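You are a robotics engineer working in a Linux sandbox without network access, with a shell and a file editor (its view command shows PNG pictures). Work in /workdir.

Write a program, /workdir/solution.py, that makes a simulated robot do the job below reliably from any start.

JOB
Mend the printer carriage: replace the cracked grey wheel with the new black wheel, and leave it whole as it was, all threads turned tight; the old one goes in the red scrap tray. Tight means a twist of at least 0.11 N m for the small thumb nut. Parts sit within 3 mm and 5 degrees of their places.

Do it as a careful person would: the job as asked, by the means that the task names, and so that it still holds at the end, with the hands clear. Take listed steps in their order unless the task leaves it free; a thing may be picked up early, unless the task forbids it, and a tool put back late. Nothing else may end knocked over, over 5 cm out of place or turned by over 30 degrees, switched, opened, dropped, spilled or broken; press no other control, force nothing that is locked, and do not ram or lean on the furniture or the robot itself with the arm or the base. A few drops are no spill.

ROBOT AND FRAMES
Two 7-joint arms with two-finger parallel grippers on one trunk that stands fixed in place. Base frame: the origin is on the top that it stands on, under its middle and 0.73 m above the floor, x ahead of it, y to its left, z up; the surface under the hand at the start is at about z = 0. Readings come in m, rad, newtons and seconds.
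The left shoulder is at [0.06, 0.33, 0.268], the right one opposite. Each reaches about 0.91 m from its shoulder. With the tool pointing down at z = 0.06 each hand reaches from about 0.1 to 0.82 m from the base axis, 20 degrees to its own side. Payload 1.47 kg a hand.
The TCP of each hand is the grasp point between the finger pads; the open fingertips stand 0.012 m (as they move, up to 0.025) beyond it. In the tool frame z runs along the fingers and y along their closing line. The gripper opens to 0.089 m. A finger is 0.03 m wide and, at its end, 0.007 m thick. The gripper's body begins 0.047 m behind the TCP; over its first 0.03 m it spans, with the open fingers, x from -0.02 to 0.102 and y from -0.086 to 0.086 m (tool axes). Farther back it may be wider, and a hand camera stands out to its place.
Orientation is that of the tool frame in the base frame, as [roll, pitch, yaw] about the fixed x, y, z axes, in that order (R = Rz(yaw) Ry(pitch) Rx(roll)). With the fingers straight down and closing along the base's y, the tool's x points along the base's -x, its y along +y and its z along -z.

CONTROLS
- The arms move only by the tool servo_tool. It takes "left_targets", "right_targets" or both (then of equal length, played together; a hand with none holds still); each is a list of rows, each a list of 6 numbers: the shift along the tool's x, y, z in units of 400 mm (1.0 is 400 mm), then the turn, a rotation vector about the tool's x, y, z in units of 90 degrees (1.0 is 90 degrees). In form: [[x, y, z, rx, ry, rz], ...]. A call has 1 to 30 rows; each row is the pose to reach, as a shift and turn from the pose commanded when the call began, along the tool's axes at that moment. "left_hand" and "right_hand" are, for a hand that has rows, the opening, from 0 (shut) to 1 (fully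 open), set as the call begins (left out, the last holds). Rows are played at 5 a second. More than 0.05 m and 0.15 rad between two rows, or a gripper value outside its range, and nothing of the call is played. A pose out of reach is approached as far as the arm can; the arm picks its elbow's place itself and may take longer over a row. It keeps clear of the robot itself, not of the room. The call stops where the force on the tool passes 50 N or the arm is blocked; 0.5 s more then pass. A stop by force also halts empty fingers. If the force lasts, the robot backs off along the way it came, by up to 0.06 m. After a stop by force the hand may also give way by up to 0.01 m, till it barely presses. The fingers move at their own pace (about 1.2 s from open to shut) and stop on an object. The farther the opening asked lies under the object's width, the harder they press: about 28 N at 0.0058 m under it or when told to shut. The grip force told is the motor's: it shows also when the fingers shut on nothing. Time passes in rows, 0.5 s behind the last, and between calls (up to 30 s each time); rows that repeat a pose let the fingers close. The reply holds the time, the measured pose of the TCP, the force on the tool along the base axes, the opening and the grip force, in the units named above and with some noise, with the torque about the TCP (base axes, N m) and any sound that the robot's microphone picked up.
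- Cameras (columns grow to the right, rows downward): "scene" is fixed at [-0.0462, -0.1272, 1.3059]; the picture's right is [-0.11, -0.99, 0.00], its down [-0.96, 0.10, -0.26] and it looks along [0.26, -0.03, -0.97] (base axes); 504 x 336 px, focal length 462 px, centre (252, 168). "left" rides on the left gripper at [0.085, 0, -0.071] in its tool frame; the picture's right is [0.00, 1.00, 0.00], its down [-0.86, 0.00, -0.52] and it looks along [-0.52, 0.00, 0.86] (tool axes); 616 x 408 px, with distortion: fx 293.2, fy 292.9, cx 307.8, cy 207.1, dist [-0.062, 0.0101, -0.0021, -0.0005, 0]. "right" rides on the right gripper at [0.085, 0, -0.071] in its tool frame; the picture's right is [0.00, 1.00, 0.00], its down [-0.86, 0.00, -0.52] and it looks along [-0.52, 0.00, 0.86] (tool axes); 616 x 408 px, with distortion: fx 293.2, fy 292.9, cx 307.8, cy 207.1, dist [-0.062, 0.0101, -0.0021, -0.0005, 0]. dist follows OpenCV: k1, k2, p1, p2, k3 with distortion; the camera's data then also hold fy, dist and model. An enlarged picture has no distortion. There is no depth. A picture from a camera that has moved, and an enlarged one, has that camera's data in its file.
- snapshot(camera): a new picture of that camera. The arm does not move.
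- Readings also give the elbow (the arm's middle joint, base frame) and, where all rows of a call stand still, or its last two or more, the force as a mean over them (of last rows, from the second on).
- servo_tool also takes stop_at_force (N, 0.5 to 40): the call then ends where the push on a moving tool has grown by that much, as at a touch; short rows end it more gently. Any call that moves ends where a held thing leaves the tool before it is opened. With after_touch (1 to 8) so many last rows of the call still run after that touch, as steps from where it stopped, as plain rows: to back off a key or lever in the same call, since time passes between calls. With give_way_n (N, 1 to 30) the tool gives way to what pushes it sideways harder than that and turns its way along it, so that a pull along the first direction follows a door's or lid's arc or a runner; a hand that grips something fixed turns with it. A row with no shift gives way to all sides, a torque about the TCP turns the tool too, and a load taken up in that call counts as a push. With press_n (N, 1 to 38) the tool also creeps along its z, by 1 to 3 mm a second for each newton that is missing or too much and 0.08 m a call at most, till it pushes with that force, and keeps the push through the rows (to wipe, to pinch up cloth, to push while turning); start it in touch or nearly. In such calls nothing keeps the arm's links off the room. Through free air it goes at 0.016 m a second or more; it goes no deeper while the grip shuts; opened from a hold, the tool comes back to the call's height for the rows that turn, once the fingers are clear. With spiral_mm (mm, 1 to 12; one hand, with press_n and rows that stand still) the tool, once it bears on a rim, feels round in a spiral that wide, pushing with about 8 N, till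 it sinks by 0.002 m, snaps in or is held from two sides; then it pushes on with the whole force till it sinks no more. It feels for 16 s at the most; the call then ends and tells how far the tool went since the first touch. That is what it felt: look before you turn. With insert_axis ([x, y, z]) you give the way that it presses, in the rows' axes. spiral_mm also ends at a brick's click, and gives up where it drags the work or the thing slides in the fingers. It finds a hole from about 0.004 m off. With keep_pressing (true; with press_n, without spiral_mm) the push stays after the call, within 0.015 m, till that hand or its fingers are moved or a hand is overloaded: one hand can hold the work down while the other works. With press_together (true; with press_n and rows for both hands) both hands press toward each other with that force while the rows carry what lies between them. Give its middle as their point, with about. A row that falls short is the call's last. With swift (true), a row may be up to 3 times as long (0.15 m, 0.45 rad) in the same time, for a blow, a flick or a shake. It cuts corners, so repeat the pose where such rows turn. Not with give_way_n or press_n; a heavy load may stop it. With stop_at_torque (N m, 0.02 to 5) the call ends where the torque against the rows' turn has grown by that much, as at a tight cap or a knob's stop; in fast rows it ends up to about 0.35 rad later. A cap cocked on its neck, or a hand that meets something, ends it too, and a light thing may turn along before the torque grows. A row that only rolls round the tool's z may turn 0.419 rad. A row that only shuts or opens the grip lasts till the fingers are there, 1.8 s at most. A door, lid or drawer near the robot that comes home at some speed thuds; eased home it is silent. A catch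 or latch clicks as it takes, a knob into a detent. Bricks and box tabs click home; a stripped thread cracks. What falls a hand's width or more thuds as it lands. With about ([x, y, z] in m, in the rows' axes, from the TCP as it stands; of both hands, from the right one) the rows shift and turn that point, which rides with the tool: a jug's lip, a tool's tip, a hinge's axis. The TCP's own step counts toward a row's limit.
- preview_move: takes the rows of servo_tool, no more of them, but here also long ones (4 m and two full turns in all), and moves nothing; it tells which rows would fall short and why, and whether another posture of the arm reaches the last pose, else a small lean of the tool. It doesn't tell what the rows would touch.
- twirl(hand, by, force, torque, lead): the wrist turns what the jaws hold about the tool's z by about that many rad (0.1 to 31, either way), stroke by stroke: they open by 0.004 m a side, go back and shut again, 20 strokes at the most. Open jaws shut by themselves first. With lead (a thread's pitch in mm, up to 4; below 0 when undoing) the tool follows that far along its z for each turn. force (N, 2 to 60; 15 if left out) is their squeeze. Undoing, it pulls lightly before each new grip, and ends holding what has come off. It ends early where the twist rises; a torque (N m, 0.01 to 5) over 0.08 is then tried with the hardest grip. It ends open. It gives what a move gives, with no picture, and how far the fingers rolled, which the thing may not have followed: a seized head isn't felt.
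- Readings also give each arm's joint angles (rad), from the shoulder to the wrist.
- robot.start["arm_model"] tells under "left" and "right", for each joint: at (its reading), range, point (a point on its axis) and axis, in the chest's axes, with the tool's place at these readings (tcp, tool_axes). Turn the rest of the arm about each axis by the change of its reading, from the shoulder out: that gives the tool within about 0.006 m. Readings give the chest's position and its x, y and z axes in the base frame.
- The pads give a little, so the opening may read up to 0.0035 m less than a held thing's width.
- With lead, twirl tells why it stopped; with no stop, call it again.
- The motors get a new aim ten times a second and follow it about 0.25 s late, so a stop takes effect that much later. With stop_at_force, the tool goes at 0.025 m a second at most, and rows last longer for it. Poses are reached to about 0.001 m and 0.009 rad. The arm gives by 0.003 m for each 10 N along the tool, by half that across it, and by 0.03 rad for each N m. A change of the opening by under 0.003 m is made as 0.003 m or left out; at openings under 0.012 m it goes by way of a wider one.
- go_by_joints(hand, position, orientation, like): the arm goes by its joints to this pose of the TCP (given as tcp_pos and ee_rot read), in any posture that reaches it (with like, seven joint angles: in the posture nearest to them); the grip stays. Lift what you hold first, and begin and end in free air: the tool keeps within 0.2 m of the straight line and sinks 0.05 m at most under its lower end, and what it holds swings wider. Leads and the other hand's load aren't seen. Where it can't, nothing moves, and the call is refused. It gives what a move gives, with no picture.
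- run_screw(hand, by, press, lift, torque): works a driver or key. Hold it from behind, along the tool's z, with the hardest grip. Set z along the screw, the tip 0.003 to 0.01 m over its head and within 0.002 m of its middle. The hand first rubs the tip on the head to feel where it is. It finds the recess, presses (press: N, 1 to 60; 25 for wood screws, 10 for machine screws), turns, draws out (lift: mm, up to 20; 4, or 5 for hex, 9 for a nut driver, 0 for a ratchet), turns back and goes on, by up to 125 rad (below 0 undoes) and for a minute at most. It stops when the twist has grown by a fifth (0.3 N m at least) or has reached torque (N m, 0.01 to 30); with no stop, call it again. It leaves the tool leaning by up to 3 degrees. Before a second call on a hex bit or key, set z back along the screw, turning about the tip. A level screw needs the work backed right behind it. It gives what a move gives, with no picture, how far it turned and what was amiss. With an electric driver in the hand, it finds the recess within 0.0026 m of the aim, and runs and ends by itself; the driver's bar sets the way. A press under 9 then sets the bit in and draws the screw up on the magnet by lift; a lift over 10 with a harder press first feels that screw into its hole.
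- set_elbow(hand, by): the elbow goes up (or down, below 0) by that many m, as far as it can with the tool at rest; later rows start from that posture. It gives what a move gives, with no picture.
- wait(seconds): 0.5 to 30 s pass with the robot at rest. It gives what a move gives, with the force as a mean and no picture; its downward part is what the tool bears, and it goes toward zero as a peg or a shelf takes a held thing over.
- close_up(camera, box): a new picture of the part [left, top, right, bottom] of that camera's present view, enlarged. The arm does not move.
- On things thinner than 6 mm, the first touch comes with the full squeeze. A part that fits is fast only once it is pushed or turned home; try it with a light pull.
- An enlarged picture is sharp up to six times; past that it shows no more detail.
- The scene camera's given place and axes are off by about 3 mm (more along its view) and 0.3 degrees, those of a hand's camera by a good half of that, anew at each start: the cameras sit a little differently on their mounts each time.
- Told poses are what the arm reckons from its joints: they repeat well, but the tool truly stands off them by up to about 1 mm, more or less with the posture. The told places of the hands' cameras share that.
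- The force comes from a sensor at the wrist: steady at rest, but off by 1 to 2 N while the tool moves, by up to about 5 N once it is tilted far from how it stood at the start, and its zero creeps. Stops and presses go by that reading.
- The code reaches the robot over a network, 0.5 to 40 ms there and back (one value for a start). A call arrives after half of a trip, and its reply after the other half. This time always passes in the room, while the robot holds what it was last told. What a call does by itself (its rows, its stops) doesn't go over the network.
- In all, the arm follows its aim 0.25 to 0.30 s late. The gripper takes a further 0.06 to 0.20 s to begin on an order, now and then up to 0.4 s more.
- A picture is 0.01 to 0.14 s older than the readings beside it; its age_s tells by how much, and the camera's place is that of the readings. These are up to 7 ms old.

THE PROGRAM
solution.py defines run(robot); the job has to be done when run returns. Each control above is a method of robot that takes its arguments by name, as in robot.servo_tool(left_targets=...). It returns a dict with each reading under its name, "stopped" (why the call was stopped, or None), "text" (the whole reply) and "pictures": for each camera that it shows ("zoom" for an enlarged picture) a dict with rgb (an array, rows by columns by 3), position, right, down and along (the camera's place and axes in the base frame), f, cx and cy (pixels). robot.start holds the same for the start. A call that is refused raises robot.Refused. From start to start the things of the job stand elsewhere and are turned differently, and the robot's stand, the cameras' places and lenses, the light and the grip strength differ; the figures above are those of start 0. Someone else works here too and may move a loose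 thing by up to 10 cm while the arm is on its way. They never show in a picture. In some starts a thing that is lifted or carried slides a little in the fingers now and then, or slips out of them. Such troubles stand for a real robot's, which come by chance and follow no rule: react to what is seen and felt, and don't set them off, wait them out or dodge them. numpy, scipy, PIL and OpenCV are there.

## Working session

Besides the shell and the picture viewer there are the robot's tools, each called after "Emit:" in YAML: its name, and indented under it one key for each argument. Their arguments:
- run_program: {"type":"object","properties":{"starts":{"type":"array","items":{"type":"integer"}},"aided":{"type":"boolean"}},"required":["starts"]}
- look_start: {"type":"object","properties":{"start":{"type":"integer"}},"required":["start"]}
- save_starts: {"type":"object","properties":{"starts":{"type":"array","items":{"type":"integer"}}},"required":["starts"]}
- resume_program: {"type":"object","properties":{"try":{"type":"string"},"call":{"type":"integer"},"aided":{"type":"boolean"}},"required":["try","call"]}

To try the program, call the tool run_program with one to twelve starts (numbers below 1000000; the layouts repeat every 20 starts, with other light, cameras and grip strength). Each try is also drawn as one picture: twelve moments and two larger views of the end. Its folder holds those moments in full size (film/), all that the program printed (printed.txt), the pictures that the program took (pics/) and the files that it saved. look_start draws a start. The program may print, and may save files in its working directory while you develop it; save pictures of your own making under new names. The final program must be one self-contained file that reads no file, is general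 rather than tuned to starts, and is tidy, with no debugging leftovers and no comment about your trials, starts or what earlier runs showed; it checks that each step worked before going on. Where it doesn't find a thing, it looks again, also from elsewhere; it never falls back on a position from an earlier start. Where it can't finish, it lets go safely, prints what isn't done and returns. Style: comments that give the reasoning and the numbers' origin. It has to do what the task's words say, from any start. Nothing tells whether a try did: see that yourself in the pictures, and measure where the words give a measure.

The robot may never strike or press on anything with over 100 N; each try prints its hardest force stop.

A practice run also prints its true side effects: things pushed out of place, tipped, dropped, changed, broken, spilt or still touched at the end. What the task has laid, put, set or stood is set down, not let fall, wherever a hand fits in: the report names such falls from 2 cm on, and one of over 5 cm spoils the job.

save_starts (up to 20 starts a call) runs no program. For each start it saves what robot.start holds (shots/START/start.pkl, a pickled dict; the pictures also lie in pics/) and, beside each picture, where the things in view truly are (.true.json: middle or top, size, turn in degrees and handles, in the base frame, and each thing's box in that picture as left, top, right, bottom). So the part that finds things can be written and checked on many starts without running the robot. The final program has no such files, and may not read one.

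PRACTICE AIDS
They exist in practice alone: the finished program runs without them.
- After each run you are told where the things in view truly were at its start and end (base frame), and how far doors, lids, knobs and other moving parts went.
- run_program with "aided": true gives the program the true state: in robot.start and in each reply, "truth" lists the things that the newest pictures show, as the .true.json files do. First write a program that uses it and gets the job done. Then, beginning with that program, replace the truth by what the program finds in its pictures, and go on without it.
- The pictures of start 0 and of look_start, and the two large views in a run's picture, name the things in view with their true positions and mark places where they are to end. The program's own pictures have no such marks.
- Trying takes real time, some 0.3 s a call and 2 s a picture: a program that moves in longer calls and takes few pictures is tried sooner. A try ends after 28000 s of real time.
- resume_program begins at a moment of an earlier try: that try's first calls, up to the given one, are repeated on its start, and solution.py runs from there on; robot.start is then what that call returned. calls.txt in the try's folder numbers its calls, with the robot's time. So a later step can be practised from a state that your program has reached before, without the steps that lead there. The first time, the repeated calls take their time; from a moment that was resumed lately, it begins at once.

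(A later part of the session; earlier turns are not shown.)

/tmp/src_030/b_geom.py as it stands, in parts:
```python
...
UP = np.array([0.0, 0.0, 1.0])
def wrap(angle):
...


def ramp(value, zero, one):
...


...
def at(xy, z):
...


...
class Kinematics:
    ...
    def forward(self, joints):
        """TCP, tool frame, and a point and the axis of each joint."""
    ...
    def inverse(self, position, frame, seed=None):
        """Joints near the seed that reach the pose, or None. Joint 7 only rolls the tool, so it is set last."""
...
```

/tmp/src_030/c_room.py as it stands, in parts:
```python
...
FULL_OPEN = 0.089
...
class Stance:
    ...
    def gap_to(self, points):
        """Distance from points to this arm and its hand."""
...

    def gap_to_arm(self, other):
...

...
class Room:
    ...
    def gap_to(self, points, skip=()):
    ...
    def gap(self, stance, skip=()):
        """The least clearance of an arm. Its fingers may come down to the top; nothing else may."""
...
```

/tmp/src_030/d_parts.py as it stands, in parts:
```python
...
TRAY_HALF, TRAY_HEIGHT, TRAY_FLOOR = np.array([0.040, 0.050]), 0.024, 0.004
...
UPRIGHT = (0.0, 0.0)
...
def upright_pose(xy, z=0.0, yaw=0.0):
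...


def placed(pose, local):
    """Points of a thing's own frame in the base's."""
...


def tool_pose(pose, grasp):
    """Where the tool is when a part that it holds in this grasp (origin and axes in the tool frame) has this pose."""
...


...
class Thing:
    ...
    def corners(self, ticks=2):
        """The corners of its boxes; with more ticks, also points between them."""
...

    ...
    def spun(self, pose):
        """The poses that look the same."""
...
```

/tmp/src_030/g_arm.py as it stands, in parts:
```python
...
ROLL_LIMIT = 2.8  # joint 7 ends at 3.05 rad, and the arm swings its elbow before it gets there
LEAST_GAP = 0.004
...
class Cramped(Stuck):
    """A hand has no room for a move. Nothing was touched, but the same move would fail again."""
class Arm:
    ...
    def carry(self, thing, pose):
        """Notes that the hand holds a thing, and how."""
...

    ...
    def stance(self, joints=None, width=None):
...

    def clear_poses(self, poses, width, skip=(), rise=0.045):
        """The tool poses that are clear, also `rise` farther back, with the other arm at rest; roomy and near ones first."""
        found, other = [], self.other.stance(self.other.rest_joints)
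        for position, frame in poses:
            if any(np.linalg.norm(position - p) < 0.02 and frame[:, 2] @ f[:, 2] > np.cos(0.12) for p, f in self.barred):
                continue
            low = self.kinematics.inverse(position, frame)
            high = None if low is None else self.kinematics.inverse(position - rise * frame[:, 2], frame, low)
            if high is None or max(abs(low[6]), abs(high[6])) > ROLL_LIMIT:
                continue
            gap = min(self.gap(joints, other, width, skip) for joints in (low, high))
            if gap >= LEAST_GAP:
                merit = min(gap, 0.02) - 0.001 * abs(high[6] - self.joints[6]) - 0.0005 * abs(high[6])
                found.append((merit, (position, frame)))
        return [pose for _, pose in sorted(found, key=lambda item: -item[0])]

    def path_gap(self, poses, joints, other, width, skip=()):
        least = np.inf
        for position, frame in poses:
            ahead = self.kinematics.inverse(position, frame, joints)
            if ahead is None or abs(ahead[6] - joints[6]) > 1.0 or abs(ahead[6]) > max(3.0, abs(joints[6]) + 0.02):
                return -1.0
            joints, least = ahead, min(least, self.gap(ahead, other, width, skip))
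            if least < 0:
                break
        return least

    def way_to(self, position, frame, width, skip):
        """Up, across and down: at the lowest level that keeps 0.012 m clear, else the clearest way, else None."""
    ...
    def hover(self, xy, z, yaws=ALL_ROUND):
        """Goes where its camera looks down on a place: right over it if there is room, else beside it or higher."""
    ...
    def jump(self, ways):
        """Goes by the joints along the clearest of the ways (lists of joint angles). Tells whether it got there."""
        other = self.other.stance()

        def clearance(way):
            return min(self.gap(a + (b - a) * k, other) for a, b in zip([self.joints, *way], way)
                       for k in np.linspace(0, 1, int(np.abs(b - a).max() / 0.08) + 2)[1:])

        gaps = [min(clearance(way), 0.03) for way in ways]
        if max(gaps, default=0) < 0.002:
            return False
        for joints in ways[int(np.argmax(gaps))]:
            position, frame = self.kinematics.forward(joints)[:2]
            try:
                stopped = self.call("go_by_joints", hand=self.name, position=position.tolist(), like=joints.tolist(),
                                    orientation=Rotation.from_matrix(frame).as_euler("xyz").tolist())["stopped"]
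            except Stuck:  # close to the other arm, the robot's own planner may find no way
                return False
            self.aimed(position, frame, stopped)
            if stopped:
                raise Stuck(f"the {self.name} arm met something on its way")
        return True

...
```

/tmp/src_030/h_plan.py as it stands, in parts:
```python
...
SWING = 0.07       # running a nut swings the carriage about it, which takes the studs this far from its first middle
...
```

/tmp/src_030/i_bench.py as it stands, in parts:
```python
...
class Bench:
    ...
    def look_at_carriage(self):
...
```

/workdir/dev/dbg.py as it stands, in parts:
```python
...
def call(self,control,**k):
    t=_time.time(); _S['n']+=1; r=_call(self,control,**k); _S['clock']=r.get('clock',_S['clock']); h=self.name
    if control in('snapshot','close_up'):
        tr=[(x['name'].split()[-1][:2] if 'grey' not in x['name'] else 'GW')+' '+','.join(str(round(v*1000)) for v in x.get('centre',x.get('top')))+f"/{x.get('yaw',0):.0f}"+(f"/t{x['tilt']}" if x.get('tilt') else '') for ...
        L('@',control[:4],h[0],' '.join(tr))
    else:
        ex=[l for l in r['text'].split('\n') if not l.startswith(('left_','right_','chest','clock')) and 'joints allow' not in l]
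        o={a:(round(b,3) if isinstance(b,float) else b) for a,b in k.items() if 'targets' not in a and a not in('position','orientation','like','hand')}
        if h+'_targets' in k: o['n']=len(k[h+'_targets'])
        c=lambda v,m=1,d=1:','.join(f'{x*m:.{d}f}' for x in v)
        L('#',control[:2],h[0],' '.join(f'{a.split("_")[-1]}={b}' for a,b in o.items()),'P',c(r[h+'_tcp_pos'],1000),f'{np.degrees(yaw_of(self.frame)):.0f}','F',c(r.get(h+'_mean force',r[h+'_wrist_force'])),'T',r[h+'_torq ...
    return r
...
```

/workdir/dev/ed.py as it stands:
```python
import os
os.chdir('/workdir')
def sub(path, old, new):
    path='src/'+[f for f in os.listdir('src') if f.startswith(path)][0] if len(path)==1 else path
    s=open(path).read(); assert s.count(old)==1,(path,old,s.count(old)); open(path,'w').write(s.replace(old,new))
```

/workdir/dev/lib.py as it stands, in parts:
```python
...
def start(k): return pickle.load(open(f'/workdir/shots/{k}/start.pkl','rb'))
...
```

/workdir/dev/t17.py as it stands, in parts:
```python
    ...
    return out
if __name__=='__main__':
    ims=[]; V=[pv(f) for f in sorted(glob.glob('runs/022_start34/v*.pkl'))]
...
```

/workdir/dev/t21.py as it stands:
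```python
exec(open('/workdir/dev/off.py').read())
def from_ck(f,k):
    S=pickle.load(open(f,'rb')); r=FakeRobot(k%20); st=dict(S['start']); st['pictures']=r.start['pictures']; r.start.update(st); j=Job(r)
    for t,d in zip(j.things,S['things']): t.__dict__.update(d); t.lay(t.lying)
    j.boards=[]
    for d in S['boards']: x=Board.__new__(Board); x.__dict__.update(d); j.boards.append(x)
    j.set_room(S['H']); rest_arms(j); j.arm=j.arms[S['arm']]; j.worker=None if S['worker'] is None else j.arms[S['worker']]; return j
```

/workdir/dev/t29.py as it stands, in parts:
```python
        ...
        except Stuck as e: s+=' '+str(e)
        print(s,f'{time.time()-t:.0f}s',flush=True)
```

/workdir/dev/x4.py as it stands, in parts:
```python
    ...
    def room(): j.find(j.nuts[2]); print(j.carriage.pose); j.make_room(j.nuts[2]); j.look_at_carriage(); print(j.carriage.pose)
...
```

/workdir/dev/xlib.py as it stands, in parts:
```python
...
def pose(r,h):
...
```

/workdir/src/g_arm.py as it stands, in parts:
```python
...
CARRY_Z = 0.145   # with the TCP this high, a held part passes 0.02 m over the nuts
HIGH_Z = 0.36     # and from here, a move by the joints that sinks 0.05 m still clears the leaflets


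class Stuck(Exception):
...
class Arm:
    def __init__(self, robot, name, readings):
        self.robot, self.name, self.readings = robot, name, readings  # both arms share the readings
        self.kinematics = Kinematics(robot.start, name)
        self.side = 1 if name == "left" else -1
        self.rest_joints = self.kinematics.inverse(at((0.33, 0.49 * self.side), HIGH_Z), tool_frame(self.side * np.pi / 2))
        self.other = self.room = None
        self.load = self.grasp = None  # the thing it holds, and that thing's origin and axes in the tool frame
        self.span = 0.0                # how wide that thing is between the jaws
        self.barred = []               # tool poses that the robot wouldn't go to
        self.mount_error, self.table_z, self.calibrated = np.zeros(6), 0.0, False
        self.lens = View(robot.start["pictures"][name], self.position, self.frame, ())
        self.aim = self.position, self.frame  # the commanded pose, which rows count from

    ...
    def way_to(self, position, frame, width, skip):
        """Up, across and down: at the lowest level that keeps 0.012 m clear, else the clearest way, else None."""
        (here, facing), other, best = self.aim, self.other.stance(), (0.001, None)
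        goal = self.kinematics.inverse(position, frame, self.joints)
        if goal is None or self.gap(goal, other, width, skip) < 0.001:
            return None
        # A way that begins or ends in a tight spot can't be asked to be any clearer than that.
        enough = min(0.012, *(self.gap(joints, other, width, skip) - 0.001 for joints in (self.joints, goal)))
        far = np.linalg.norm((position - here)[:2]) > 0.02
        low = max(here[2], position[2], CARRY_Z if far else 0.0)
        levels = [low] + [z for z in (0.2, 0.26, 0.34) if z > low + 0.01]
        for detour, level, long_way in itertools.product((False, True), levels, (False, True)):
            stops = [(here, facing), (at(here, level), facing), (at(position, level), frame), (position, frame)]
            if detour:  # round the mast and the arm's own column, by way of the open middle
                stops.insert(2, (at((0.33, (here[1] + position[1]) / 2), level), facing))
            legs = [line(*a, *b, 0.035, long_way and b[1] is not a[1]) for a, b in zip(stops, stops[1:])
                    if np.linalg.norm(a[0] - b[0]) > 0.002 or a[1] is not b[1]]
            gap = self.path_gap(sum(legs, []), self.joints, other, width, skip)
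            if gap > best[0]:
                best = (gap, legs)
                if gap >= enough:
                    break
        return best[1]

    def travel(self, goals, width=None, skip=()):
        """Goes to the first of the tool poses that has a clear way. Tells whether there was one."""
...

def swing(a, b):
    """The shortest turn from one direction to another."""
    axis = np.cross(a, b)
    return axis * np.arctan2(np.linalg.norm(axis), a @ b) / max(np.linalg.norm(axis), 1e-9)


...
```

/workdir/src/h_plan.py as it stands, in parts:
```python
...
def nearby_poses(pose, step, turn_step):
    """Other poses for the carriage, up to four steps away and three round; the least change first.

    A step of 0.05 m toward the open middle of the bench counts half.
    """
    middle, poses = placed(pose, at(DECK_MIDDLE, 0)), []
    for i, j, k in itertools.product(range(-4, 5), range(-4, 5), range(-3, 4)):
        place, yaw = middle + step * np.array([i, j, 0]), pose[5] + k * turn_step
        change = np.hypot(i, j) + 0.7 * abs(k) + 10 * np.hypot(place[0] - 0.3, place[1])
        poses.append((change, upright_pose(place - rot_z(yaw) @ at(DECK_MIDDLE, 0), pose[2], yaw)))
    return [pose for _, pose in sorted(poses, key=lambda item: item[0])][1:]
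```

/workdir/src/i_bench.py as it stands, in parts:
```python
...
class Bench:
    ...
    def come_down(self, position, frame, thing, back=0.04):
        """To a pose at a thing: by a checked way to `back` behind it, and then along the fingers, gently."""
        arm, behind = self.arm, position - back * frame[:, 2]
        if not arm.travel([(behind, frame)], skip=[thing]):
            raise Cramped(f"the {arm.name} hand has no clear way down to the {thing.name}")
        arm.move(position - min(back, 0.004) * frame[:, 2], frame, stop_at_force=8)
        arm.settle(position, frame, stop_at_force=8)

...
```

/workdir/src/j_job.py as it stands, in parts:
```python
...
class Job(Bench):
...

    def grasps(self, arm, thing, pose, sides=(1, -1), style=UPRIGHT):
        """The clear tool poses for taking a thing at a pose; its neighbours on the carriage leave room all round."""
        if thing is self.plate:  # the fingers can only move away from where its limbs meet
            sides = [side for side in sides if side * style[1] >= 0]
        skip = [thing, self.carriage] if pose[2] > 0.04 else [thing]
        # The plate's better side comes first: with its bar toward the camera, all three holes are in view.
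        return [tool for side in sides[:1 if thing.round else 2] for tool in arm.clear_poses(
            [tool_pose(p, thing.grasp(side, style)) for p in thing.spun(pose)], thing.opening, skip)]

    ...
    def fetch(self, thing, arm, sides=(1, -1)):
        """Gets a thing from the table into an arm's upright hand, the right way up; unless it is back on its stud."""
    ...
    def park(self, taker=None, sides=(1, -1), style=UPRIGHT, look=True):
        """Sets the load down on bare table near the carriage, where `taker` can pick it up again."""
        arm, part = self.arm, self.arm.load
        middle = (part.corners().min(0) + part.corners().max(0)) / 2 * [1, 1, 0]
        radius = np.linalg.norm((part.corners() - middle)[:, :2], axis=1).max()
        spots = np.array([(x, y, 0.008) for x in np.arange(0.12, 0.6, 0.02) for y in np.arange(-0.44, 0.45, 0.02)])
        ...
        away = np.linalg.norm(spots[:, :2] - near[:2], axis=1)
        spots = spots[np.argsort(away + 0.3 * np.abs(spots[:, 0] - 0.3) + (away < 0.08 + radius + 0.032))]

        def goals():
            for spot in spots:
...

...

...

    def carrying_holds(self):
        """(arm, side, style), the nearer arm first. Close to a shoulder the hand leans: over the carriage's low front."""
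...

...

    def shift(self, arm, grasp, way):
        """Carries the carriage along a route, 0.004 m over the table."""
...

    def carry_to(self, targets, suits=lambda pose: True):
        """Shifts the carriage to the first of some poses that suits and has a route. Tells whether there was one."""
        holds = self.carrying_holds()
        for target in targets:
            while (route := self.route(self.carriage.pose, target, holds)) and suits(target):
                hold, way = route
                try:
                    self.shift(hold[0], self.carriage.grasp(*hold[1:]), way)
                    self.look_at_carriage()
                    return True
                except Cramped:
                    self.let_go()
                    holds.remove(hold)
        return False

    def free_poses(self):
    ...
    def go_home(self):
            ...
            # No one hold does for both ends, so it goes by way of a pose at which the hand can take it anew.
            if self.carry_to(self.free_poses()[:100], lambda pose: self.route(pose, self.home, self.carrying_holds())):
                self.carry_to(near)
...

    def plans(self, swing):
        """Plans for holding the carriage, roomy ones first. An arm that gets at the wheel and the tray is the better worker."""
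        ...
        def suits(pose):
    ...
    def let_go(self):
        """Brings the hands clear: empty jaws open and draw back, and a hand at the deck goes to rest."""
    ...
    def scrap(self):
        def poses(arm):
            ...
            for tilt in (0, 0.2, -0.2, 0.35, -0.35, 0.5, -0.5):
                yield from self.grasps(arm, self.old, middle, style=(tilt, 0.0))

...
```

```bash
cd /workdir; python - <<'E'
exec(open('/workdir/dev/ed.py').read())
sub('g','''HIGH_Z = 0.36     # and from here, a move by the joints that sinks 0.05 m still clears the leaflets
''','''HIGH_Z = 0.36     # and from here, a move by the joints that sinks 0.05 m still clears the leaflets
OPEN_MIDDLE = np.array([0.31, 0.0, 0.0])  # halfway between the robot and the leaflets, and between the arms
''')
sub('g','''        for detour, level, long_way in itertools.product((False, True), levels, (False, True)):
            stops = [(here, facing), (at(here, level), facing), (at(position, level), frame), (position, frame)]
            if detour:  # round the mast and the arm's own column, by way of the open middle
                stops.insert(2, (at((0.33, (here[1] + position[1]) / 2), level), facing))
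''','''        # A detour leads round the mast and the arm's own column; a slant leads out from under a shoulder.
        kinds = (False, 0.0), (True, 0.0), (False, 0.04), (False, 0.09)
        for (detour, slant), level, long_way in itertools.product(kinds, levels, (False, True)):
            top, to_top = (at(end + slant * toward_middle(end), level) for end in (here, position))
            stops = [(here, facing), (top, facing), (to_top, frame), (position, frame)]
            if detour:
                stops.insert(2, (at((OPEN_MIDDLE[0], (here[1] + position[1]) / 2), level), facing))
''')
sub('g','''def swing(a, b):''','''def toward_middle(position):
    """The level direction to the open middle; it fades within 0.1 m of there."""
    way = OPEN_MIDDLE - at(position, 0)
    return way / max(np.linalg.norm(way), 0.1)


def swing(a, b):''')
sub('g','''                    break
        return best[1]
''','''                    break
        return best[1]
''')
sub('h','10 * np.hypot(place[0] - 0.3, place[1])','10 * np.linalg.norm(at(place, 0) - OPEN_MIDDLE)')
sub('i','''            raise Cramped(f"the {arm.name} hand has no clear way down''','''            arm.barred.append((position, frame))
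            raise Cramped(f"the {arm.name} hand has no clear way down''')
sub('g','# tool poses that the robot wouldn\'t go to','# tool poses that seemed clear, but to which there was no way')
sub('j','''        spots = spots[np.argsort(away + 0.3 * np.abs(spots[:, 0] - 0.3) + (away < 0.08 + radius + 0.032))]
''','''        # Within 0.26 m of a column, a hand that rises from the table comes up under that arm's shoulder.
        awkward = 0.3 * ramp(cdist(spots[:, :2], self.feet).min(1), 0.26, 0.14) + 0.5 * np.abs(spots[:, 0] - OPEN_MIDDLE[0])
        spots = spots[np.argsort(away + awkward + (away < 0.08 + radius + 0.032))]
''')
s=open('src/j_job.py').read()
a=s.index('    def carrying_holds(self'); b=s.index('    def shift(self')
s=s[:a]+'''    def carrying_holds(self, pose):
        """The (arm, grasp) that get at the carriage at a pose: upright ones and the nearer arm first.

        Close to a shoulder the hand has to lean. It may do so far over the carriage's low front; over its back,
        0.2 rad leave 0.007 m between the gripper's body and the nuts.
        """
        carriage, holds = self.carriage, []
        arms = sorted(self.arms, key=lambda arm: -arm.side * pose[1])
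        for lean, side, arm in itertools.product(((0, 0), (0.2, 0), (-0.2, 0), (0.35, 0), (0.52, -0.006)), (1, -1), arms):
            grasp = carriage.grasp(side, side * np.array(lean))
            if arm.clear_poses([tool_pose(pose, grasp)], FULL_OPEN, [carriage], 0.07):
                holds.append((arm, grasp))
        return holds

    def route(self, start, target, holds):
        """(which of the holds, poses) for carrying the carriage low over the table, or None."""
        carriage = self.carriage
        change = np.r_[(target - start)[:2], 0, 0, 0, wrap(target[5] - start[5])]
        across = np.array([-change[1], change[0], 0, 0, 0, 0])
        for bend in (0, 1, -1, 2, -2) if np.linalg.norm(across) > 0.06 else (0,):  # straight, else in a bow
            way = [start + k * change + bend * k * (1 - k) * across for k in np.linspace(0, 1, 9)]
            gaps = [self.room.gap_to(placed(pose, carriage.corners(5)), [carriage]).min() for pose in way]
            if min(gaps) < min(0.01, gaps[0], max(gaps[-1], 0)) - 0.002:
                continue
            for index, (arm, grasp) in enumerate(holds):
                poses = [tool_pose(pose, grasp) for pose in way]
                if all(arm.clear_poses([pose], FULL_OPEN, [carriage], 0.07) for pose in poses[::-1]):
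                    if np.ptp([arm.kinematics.inverse(*pose)[6] for pose in poses]) < np.pi:
                        return index, way
        return None

'''+s[b:]
open('src/j_job.py','w').write(s)
sub('j','''        holds = self.carrying_holds()
        for target in targets:
            while (route := self.route(self.carriage.pose, target, holds)) and suits(target):
                hold, way = route
                try:
                    self.shift(hold[0], self.carriage.grasp(*hold[1:]), way)
                    self.look_at_carriage()
                    return True
                except Cramped:
                    self.let_go()
                    holds.remove(hold)
        return False
''','''        holds = self.carrying_holds(self.carriage.pose)
        for target in itertools.takewhile(lambda _: holds, targets):
            while (route := self.route(self.carriage.pose, target, holds)) and suits(target):
                index, way = route
                try:
                    self.shift(*holds.pop(index), way)
                    self.look_at_carriage()
                    return True
                except Cramped:
                    self.let_go()
        return False
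''')
sub('j','self.route(pose, self.home, self.carrying_holds())','self.route(pose, self.home, self.carrying_holds(pose))')
E
cat > dev/t30.py <<'E'
exec(open('/workdir/dev/t21.py').read())
def put(a,q,w):
    q=np.array(q,float); p,F=a.kinematics.forward(q)[:2]; a.readings.update({a.name+'_joint angles':q,a.name+'_tcp_pos':p,a.name+'_ee_rot':Rotation.from_matrix(F).as_euler('xyz'),a.name+'_width':w}); a.aim=(p,F)
show=lambda legs:None if legs is None else [l[-1][0].round(3).tolist() for l in legs]
j=from_ck('runs/030_start46/ck318.pkl',46); a=j.arms[0]
for q in ([1.32,0.39,0.02,2.01,-0.02,0.74,2.40],[1.32,0.30,0.03,1.96,-0.02,0.87,2.40]):
    put(a,q,0.0235); t=time.time()
    print(a.position, show(a.way_to(at((0.29,-0.1),0.17),a.frame,0.0235,())),time.time()-t)
for k,ck,q in ((48,'',[1.42,-0.09,-0.02,2.42,-0.04,0.62,0.11]),(58,'',[1.10,0.93,0.20,0.83,0.00,1.50,-2.18])):
    f=[x for x in sorted(glob.glob(f'runs/030_start{k}/ck*.pkl'),key=lambda x:int(x.split('ck')[1][:-4])) if int(x.split('ck')[1][:-4])<320][-1]
    j=from_ck(f,k); a=j.arms[0]; put(a,q,0.024)
    for tilt in (0.2,-0.2):
        G=j.grasps(a,j.old,upright_pose(j.tray.pose,TRAY_FLOOR),style=(tilt,0.0))
        for p,F in G:
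            if np.abs(F-a.frame).max()<0.06: print(k,tilt,show(a.way_to(p+0.014*UP-0.03*F[:,2],F,0.024,[j.tray])))
j=from_ck('runs/030_start44/ck48.pkl',44)
for d in (0,1):
  p=j.carriage.pose-d*np.array([0.004,0.003,0,0,0,0]); print([(a.name[0],tool_pose(p,g)[1][:2,2].round(2).tolist()) for a,g in j.carrying_holds(p)])
E
python dev/t30.py
```

```text
[ 0.182 -0.181  0.072] [[0.205, -0.148, 0.17], [0.298, -0.061, 0.17], [0.29, -0.1, 0.17]] 0.16283416748046875
[ 0.178 -0.186  0.129] [[0.201, -0.153, 0.17], [0.298, -0.061, 0.17], [0.29, -0.1, 0.17]] 0.1017465591430664
48 0.2 [[0.173, -0.09, 0.157], [0.183, -0.135, 0.157], [0.156, -0.164, 0.078]]
58 0.2 None
[('l', [0.0, 0.0]), ('l', [0.0, 0.0]), ('r', [-0.06, -0.19]), ('l', [-0.06, -0.19]), ('r', [-0.06, -0.19]), ('l', [-0.06, -0.19])]
[('l', [-0.06, -0.19]), ('l', [-0.06, -0.19])]
```

```bash
cd /workdir; cat > dev/t31.py <<'E'
exec(open('/workdir/dev/t30.py').read().split('j=from_ck')[0])
k,q=58,[1.10,0.93,0.20,0.83,0.00,1.50,-2.18]
f=[x for x in sorted(glob.glob(f'runs/030_start{k}/ck*.pkl'),key=lambda x:int(x.split('ck')[1][:-4])) if int(x.split('ck')[1][:-4])<320][-1]
j=from_ck(f,k); a=j.arms[0]; put(a,q,0.024); o=a.other.stance()
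G=j.grasps(a,j.old,upright_pose(j.tray.pose,TRAY_FLOOR),style=(0.2,0.0)); print(len(G),a.position)
for p,F in G:
    if np.abs(F-a.frame).max()<0.06:
        for pos in (a.position,p+0.014*UP-0.03*F[:,2],p,p-0.045*F[:,2]):
          for seed in (a.joints,None):
            qq=a.kinematics.inverse(pos,F,seed); s=a.stance(qq,0.036); D=cdist(s.points,o.centres)-o.radii; D2=cdist(s.centres,o.centres)-o.radii-s.radii[:,None]
            print(pos.round(3),qq.round(2),round(j.room.gap(s,[j.tray])*1000),round(s.gap_to_arm(o)*1000),D.min().round(3),D.min(0).argmin(),s.points[D.min(1).argmin()].round(3),D2.min().round(3))
E
python dev/t31.py
```

```text
6 [ 0.273 -0.3    0.167]
[ 0.273 -0.3    0.167] [ 1.1   0.94  0.2   0.81  0.    1.51 -2.17] 104 16 0.038 10 [ 0.184 -0.292  0.256] 0.114
[ 0.273 -0.3    0.167] [ 1.19  0.93  0.    0.81  0.16  1.52 -2.23] 104 16 0.038 10 [ 0.184 -0.292  0.256] 0.114
[ 0.224 -0.286  0.078] [ 1.11  0.84  0.22  1.26  0.01  1.17 -2.14] 94 9 0.031 10 [ 0.14  -0.279  0.197] 0.038
[ 0.224 -0.286  0.078] [ 1.26  0.82 -0.    1.26  0.18  1.18 -2.23] 94 9 0.031 10 [ 0.14  -0.279  0.197] 0.033
[ 0.218 -0.284  0.034] [ 1.12  0.88  0.22  1.3   0.    1.07 -2.14] 61 19 0.036 3 [ 0.129 -0.276  0.124] 0.019
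[ 0.218 -0.284  0.034] [ 1.26  0.87  0.    1.3   0.19  1.08 -2.24] 61 12 0.035 3 [ 0.129 -0.276  0.124] 0.012
[ 0.226 -0.287  0.079] [ 1.11  0.84  0.22  1.25  0.01  1.17 -2.14] 97 10 0.032 10 [ 0.143 -0.28   0.197] 0.041
[ 0.226 -0.287  0.079] [ 1.25  0.83 -0.    1.24  0.18  1.18 -2.23] 97 10 0.032 10 [ 0.143 -0.28   0.197] 0.035
```

```bash
cd /workdir; python - <<'E'
exec(open('/workdir/dev/ed.py').read())
s=open('src/g_arm.py').read()
a=s.index('    def clear_poses(self'); b=s.index('    def path_gap(')
s=s[:a]+'''    def clear_poses(self, poses, width, skip=(), rise=0.045):
        """The tool poses that are clear, also up to `rise` farther back, with the other arm at rest; roomy and near ones first."""
        found, other = [], self.other.stance(self.other.rest_joints)
        for position, frame in poses:
            if any(np.linalg.norm(position - p) < 0.02 and frame[:, 2] @ f[:, 2] > np.cos(0.12) for p, f in self.barred):
                continue
            joints, gap = None, 0.02
            for back in np.linspace(0, rise, int(np.ceil(rise / 0.045)) + 1):
                joints = self.kinematics.inverse(position - back * frame[:, 2], frame, joints)
                gap = -1 if joints is None or abs(joints[6]) > ROLL_LIMIT else min(gap, self.gap(joints, other, width, skip))
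                if gap < LEAST_GAP:
                    break
            else:
                found.append((gap - 0.001 * abs(joints[6] - self.joints[6]) - 0.0005 * abs(joints[6]), (position, frame)))
        return [pose for _, pose in sorted(found, key=lambda item: -item[0])]

'''+s[b:]
open('src/g_arm.py','w').write(s)
sub('j','''    def grasps(self, arm, thing, pose, sides=(1, -1), style=UPRIGHT):''','''    def grasps(self, arm, thing, pose, sides=(1, -1), style=UPRIGHT, rise=0.045):''')
sub('j','''for p in thing.spun(pose)], thing.opening, skip)]''','''for p in thing.spun(pose)], thing.opening, skip, rise)]''')
sub('j','''middle, style=(tilt, 0.0))''','''middle, style=(tilt, 0.0), rise=0.13)''')
E
cat > dev/t32.py <<'E'
exec(open('/workdir/dev/t30.py').read().split('j=from_ck')[0])
# kinematic dry run of the way into the tray and out again, and of fetching the wheel
def dry(j):
    for a in j.arms:
        def follow(poses,width=None,a=a,**o):
            q=a.joints
            for p,F in poses:
                n=a.kinematics.inverse(p,F,q)
                if n is None: break
                q=n
            put(a,q,a.width if width is None else width); return False
        def call(control,a=a,**k):
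            assert control=='go_by_joints',control
            put(a,k['like'],a.width); return {'stopped':None}
        a.follow=follow; a.call=call; a.grip=lambda w,a=a:put(a,a.joints,w); a.feel_down=lambda d,f=4,a=a:(a.follow([(a.position-(d-0.012)*UP,a.frame)]),True)[1]
    def see(thing,guess): thing.pose=guess
    j.see=see; j.see_in_hand=lambda:True
    def grab(thing,pose): a=j.arm; put(a,a.joints,thing.width); a.carry(thing,pose)
    j.grab=grab
if __name__=='__main__':
  for k in map(int,sys.argv[1:]):
    for w in (0,1):
        j=J(k); dry(j); a=j.arms[w]; j.worker=j.arm=a; t=time.time(); s=f'{k} {a.name[0]}'
        if not any(p.roomy for p in j.plans(SWING)): j.carriage.pose=upright_pose((0.3,-0.06) if k!=17 else (0.3,-0.04),0,j.carriage.pose[5])
        try:
            if not a.hover(j.carriage.pose,0.16): print(s,'no hover'); continue
            put(a,a.joints,0.024); a.load,a.grasp=j.old,j.old.grasp(); j.old.foot=None; j.in_tray=lambda:j.old.pose is not None and j.old.pose[2]>0.002 and j.hover(j.old.pose,0.16)
            j.scrap(); s+=f' scrap {j.arm.name[0]} z{j.arm.position[2]:.2f}'
            n=[0]; pu=j.park; j.park=lambda *x,**y:(n.__setitem__(0,n[0]+1),pu(*x,**y))
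            j.fetch(j.new,a); s+=f' fetch parks {n[0]}'
            j.look_at_carriage(); s+=' ok'
        except Stuck as e: s+=' !! '+str(e)
        print(s,[len(x.barred) for x in j.arms],f'{time.time()-t:.0f}s',flush=True)
E
(timeout 570 python dev/t32.py 18 8 17 6 3 15 0 1 2 4 > /tmp/a.txt 2>&1 &  timeout 570 python dev/t32.py 13 12 19 5 7 9 10 11 14 16 > /tmp/b.txt 2>&1; wait); cat /tmp/a.txt /tmp/b.txt
```

```text
18 l scrap l z0.16 fetch parks 1 ok [0, 0] 8s
18 r scrap r z0.16 fetch parks 1 ok [0, 0] 9s
8 l scrap l z0.16 fetch parks 0 ok [0, 0] 3s
8 r scrap r z0.16 fetch parks 0 ok [0, 0] 3s
17 l scrap l z0.16 fetch parks 0 ok [0, 0] 5s
17 r scrap r z0.16 fetch parks 0 ok [0, 0] 3s
6 l scrap l z0.16 fetch parks 1 ok [0, 0] 4s
6 r scrap r z0.16 fetch parks 1 ok [0, 0] 5s
3 l scrap l z0.16 fetch parks 1 ok [0, 0] 5s
3 r scrap r z0.16 fetch parks 1 ok [0, 0] 7s
15 l scrap l z0.16 fetch parks 0 ok [0, 0] 4s
15 r scrap r z0.16 fetch parks 0 ok [0, 0] 3s
0 l scrap l z0.16 fetch parks 1 ok [0, 0] 5s
0 r scrap r z0.16 fetch parks 1 ok [0, 0] 5s
1 l scrap l z0.16 fetch parks 0 ok [0, 0] 4s
1 r scrap r z0.16 fetch parks 0 ok [0, 0] 4s
2 l scrap l z0.16 fetch parks 0 ok [0, 0] 3s
2 r scrap r z0.16 fetch parks 0 ok [0, 0] 3s
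4 l scrap l z0.16 !! neither hand gets at the black wheel [0, 0] 11s
4 r scrap r z0.16 !! neither hand gets at the black wheel [0, 0] 8s
13 l scrap l z0.16 fetch parks 1 ok [0, 0] 6s
13 r scrap r z0.16 fetch parks 1 ok [0, 0] 8s
12 l scrap l z0.16 fetch parks 1 ok [0, 0] 5s
12 r scrap r z0.16 fetch parks 1 ok [0, 0] 6s
19 l scrap l z0.16 fetch parks 0 ok [0, 0] 4s
19 r scrap r z0.16 fetch parks 0 ok [0, 0] 3s
5 l scrap l z0.16 fetch parks 0 ok [0, 0] 3s
5 r scrap r z0.16 fetch parks 0 ok [0, 0] 3s
7 l scrap l z0.16 fetch parks 0 ok [0, 0] 4s
7 r scrap r z0.16 fetch parks 0 ok [0, 0] 4s
9 l scrap l z0.16 fetch parks 0 ok [0, 0] 4s
9 r scrap r z0.16 fetch parks 0 ok [0, 0] 4s
10 l scrap l z0.16 fetch parks 0 ok [0, 0] 2s
10 r scrap r z0.16 fetch parks 0 ok [0, 0] 2s
11 l scrap l z0.16 !! neither hand gets at the black wheel [0, 0] 9s
11 r scrap r z0.16 !! neither hand gets at the black wheel [0, 0] 6s
14 l scrap l z0.16 fetch parks 0 ok [0, 0] 2s
14 r scrap r z0.16 fetch parks 0 ok [0, 0] 2s
16 l scrap l z0.16 !! neither hand gets at the black wheel [0, 0] 12s
16 r scrap r z0.16 !! neither hand gets at the black wheel [0, 0] 9s
```

```bash
cd /workdir; wc -l src/*.py; cat dev/build.sh; cat src/a_head.py; ls runs | tail -12
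```

```text
    13 src/a_head.py
   129 src/b_geom.py
   133 src/c_room.py
   108 src/d_parts.py
   291 src/e_survey.py
   243 src/f_fit.py
   324 src/g_arm.py
   126 src/h_plan.py
   304 src/i_bench.py
   613 src/j_job.py
  2284 total
#!/bin/bash
# build.sh [final | TRIES 'STEPS lambda' extra.py]
cd /workdir; cat src/*.py > solution.py
if [ "$1" != final ]; then
 printf '\nTRIES=%s\nSTEPS=%s\n' "${1:-6}" "${2:-lambda s:s}" >> solution.py; cat dev/dbg.py >> solution.py
 [ -n "$3" ] && cat "$3" >> solution.py
fi
python -c "import ast;ast.parse(open('/workdir/solution.py').read())" && wc -l solution.py
import functools
import itertools
from types import SimpleNamespace

import cv2
import numpy as np
from scipy import ndimage
from scipy.optimize import least_squares
from scipy.sparse.csgraph import connected_components
from scipy.spatial import cKDTree
from scipy.spatial.distance import cdist
from scipy.spatial.transform import Rotation

029_start46
029_start47
029_start50
029_start56
030_start43
030_start44
030_start46
030_start47
030_start48
030_start50
030_start57
030_start58
```

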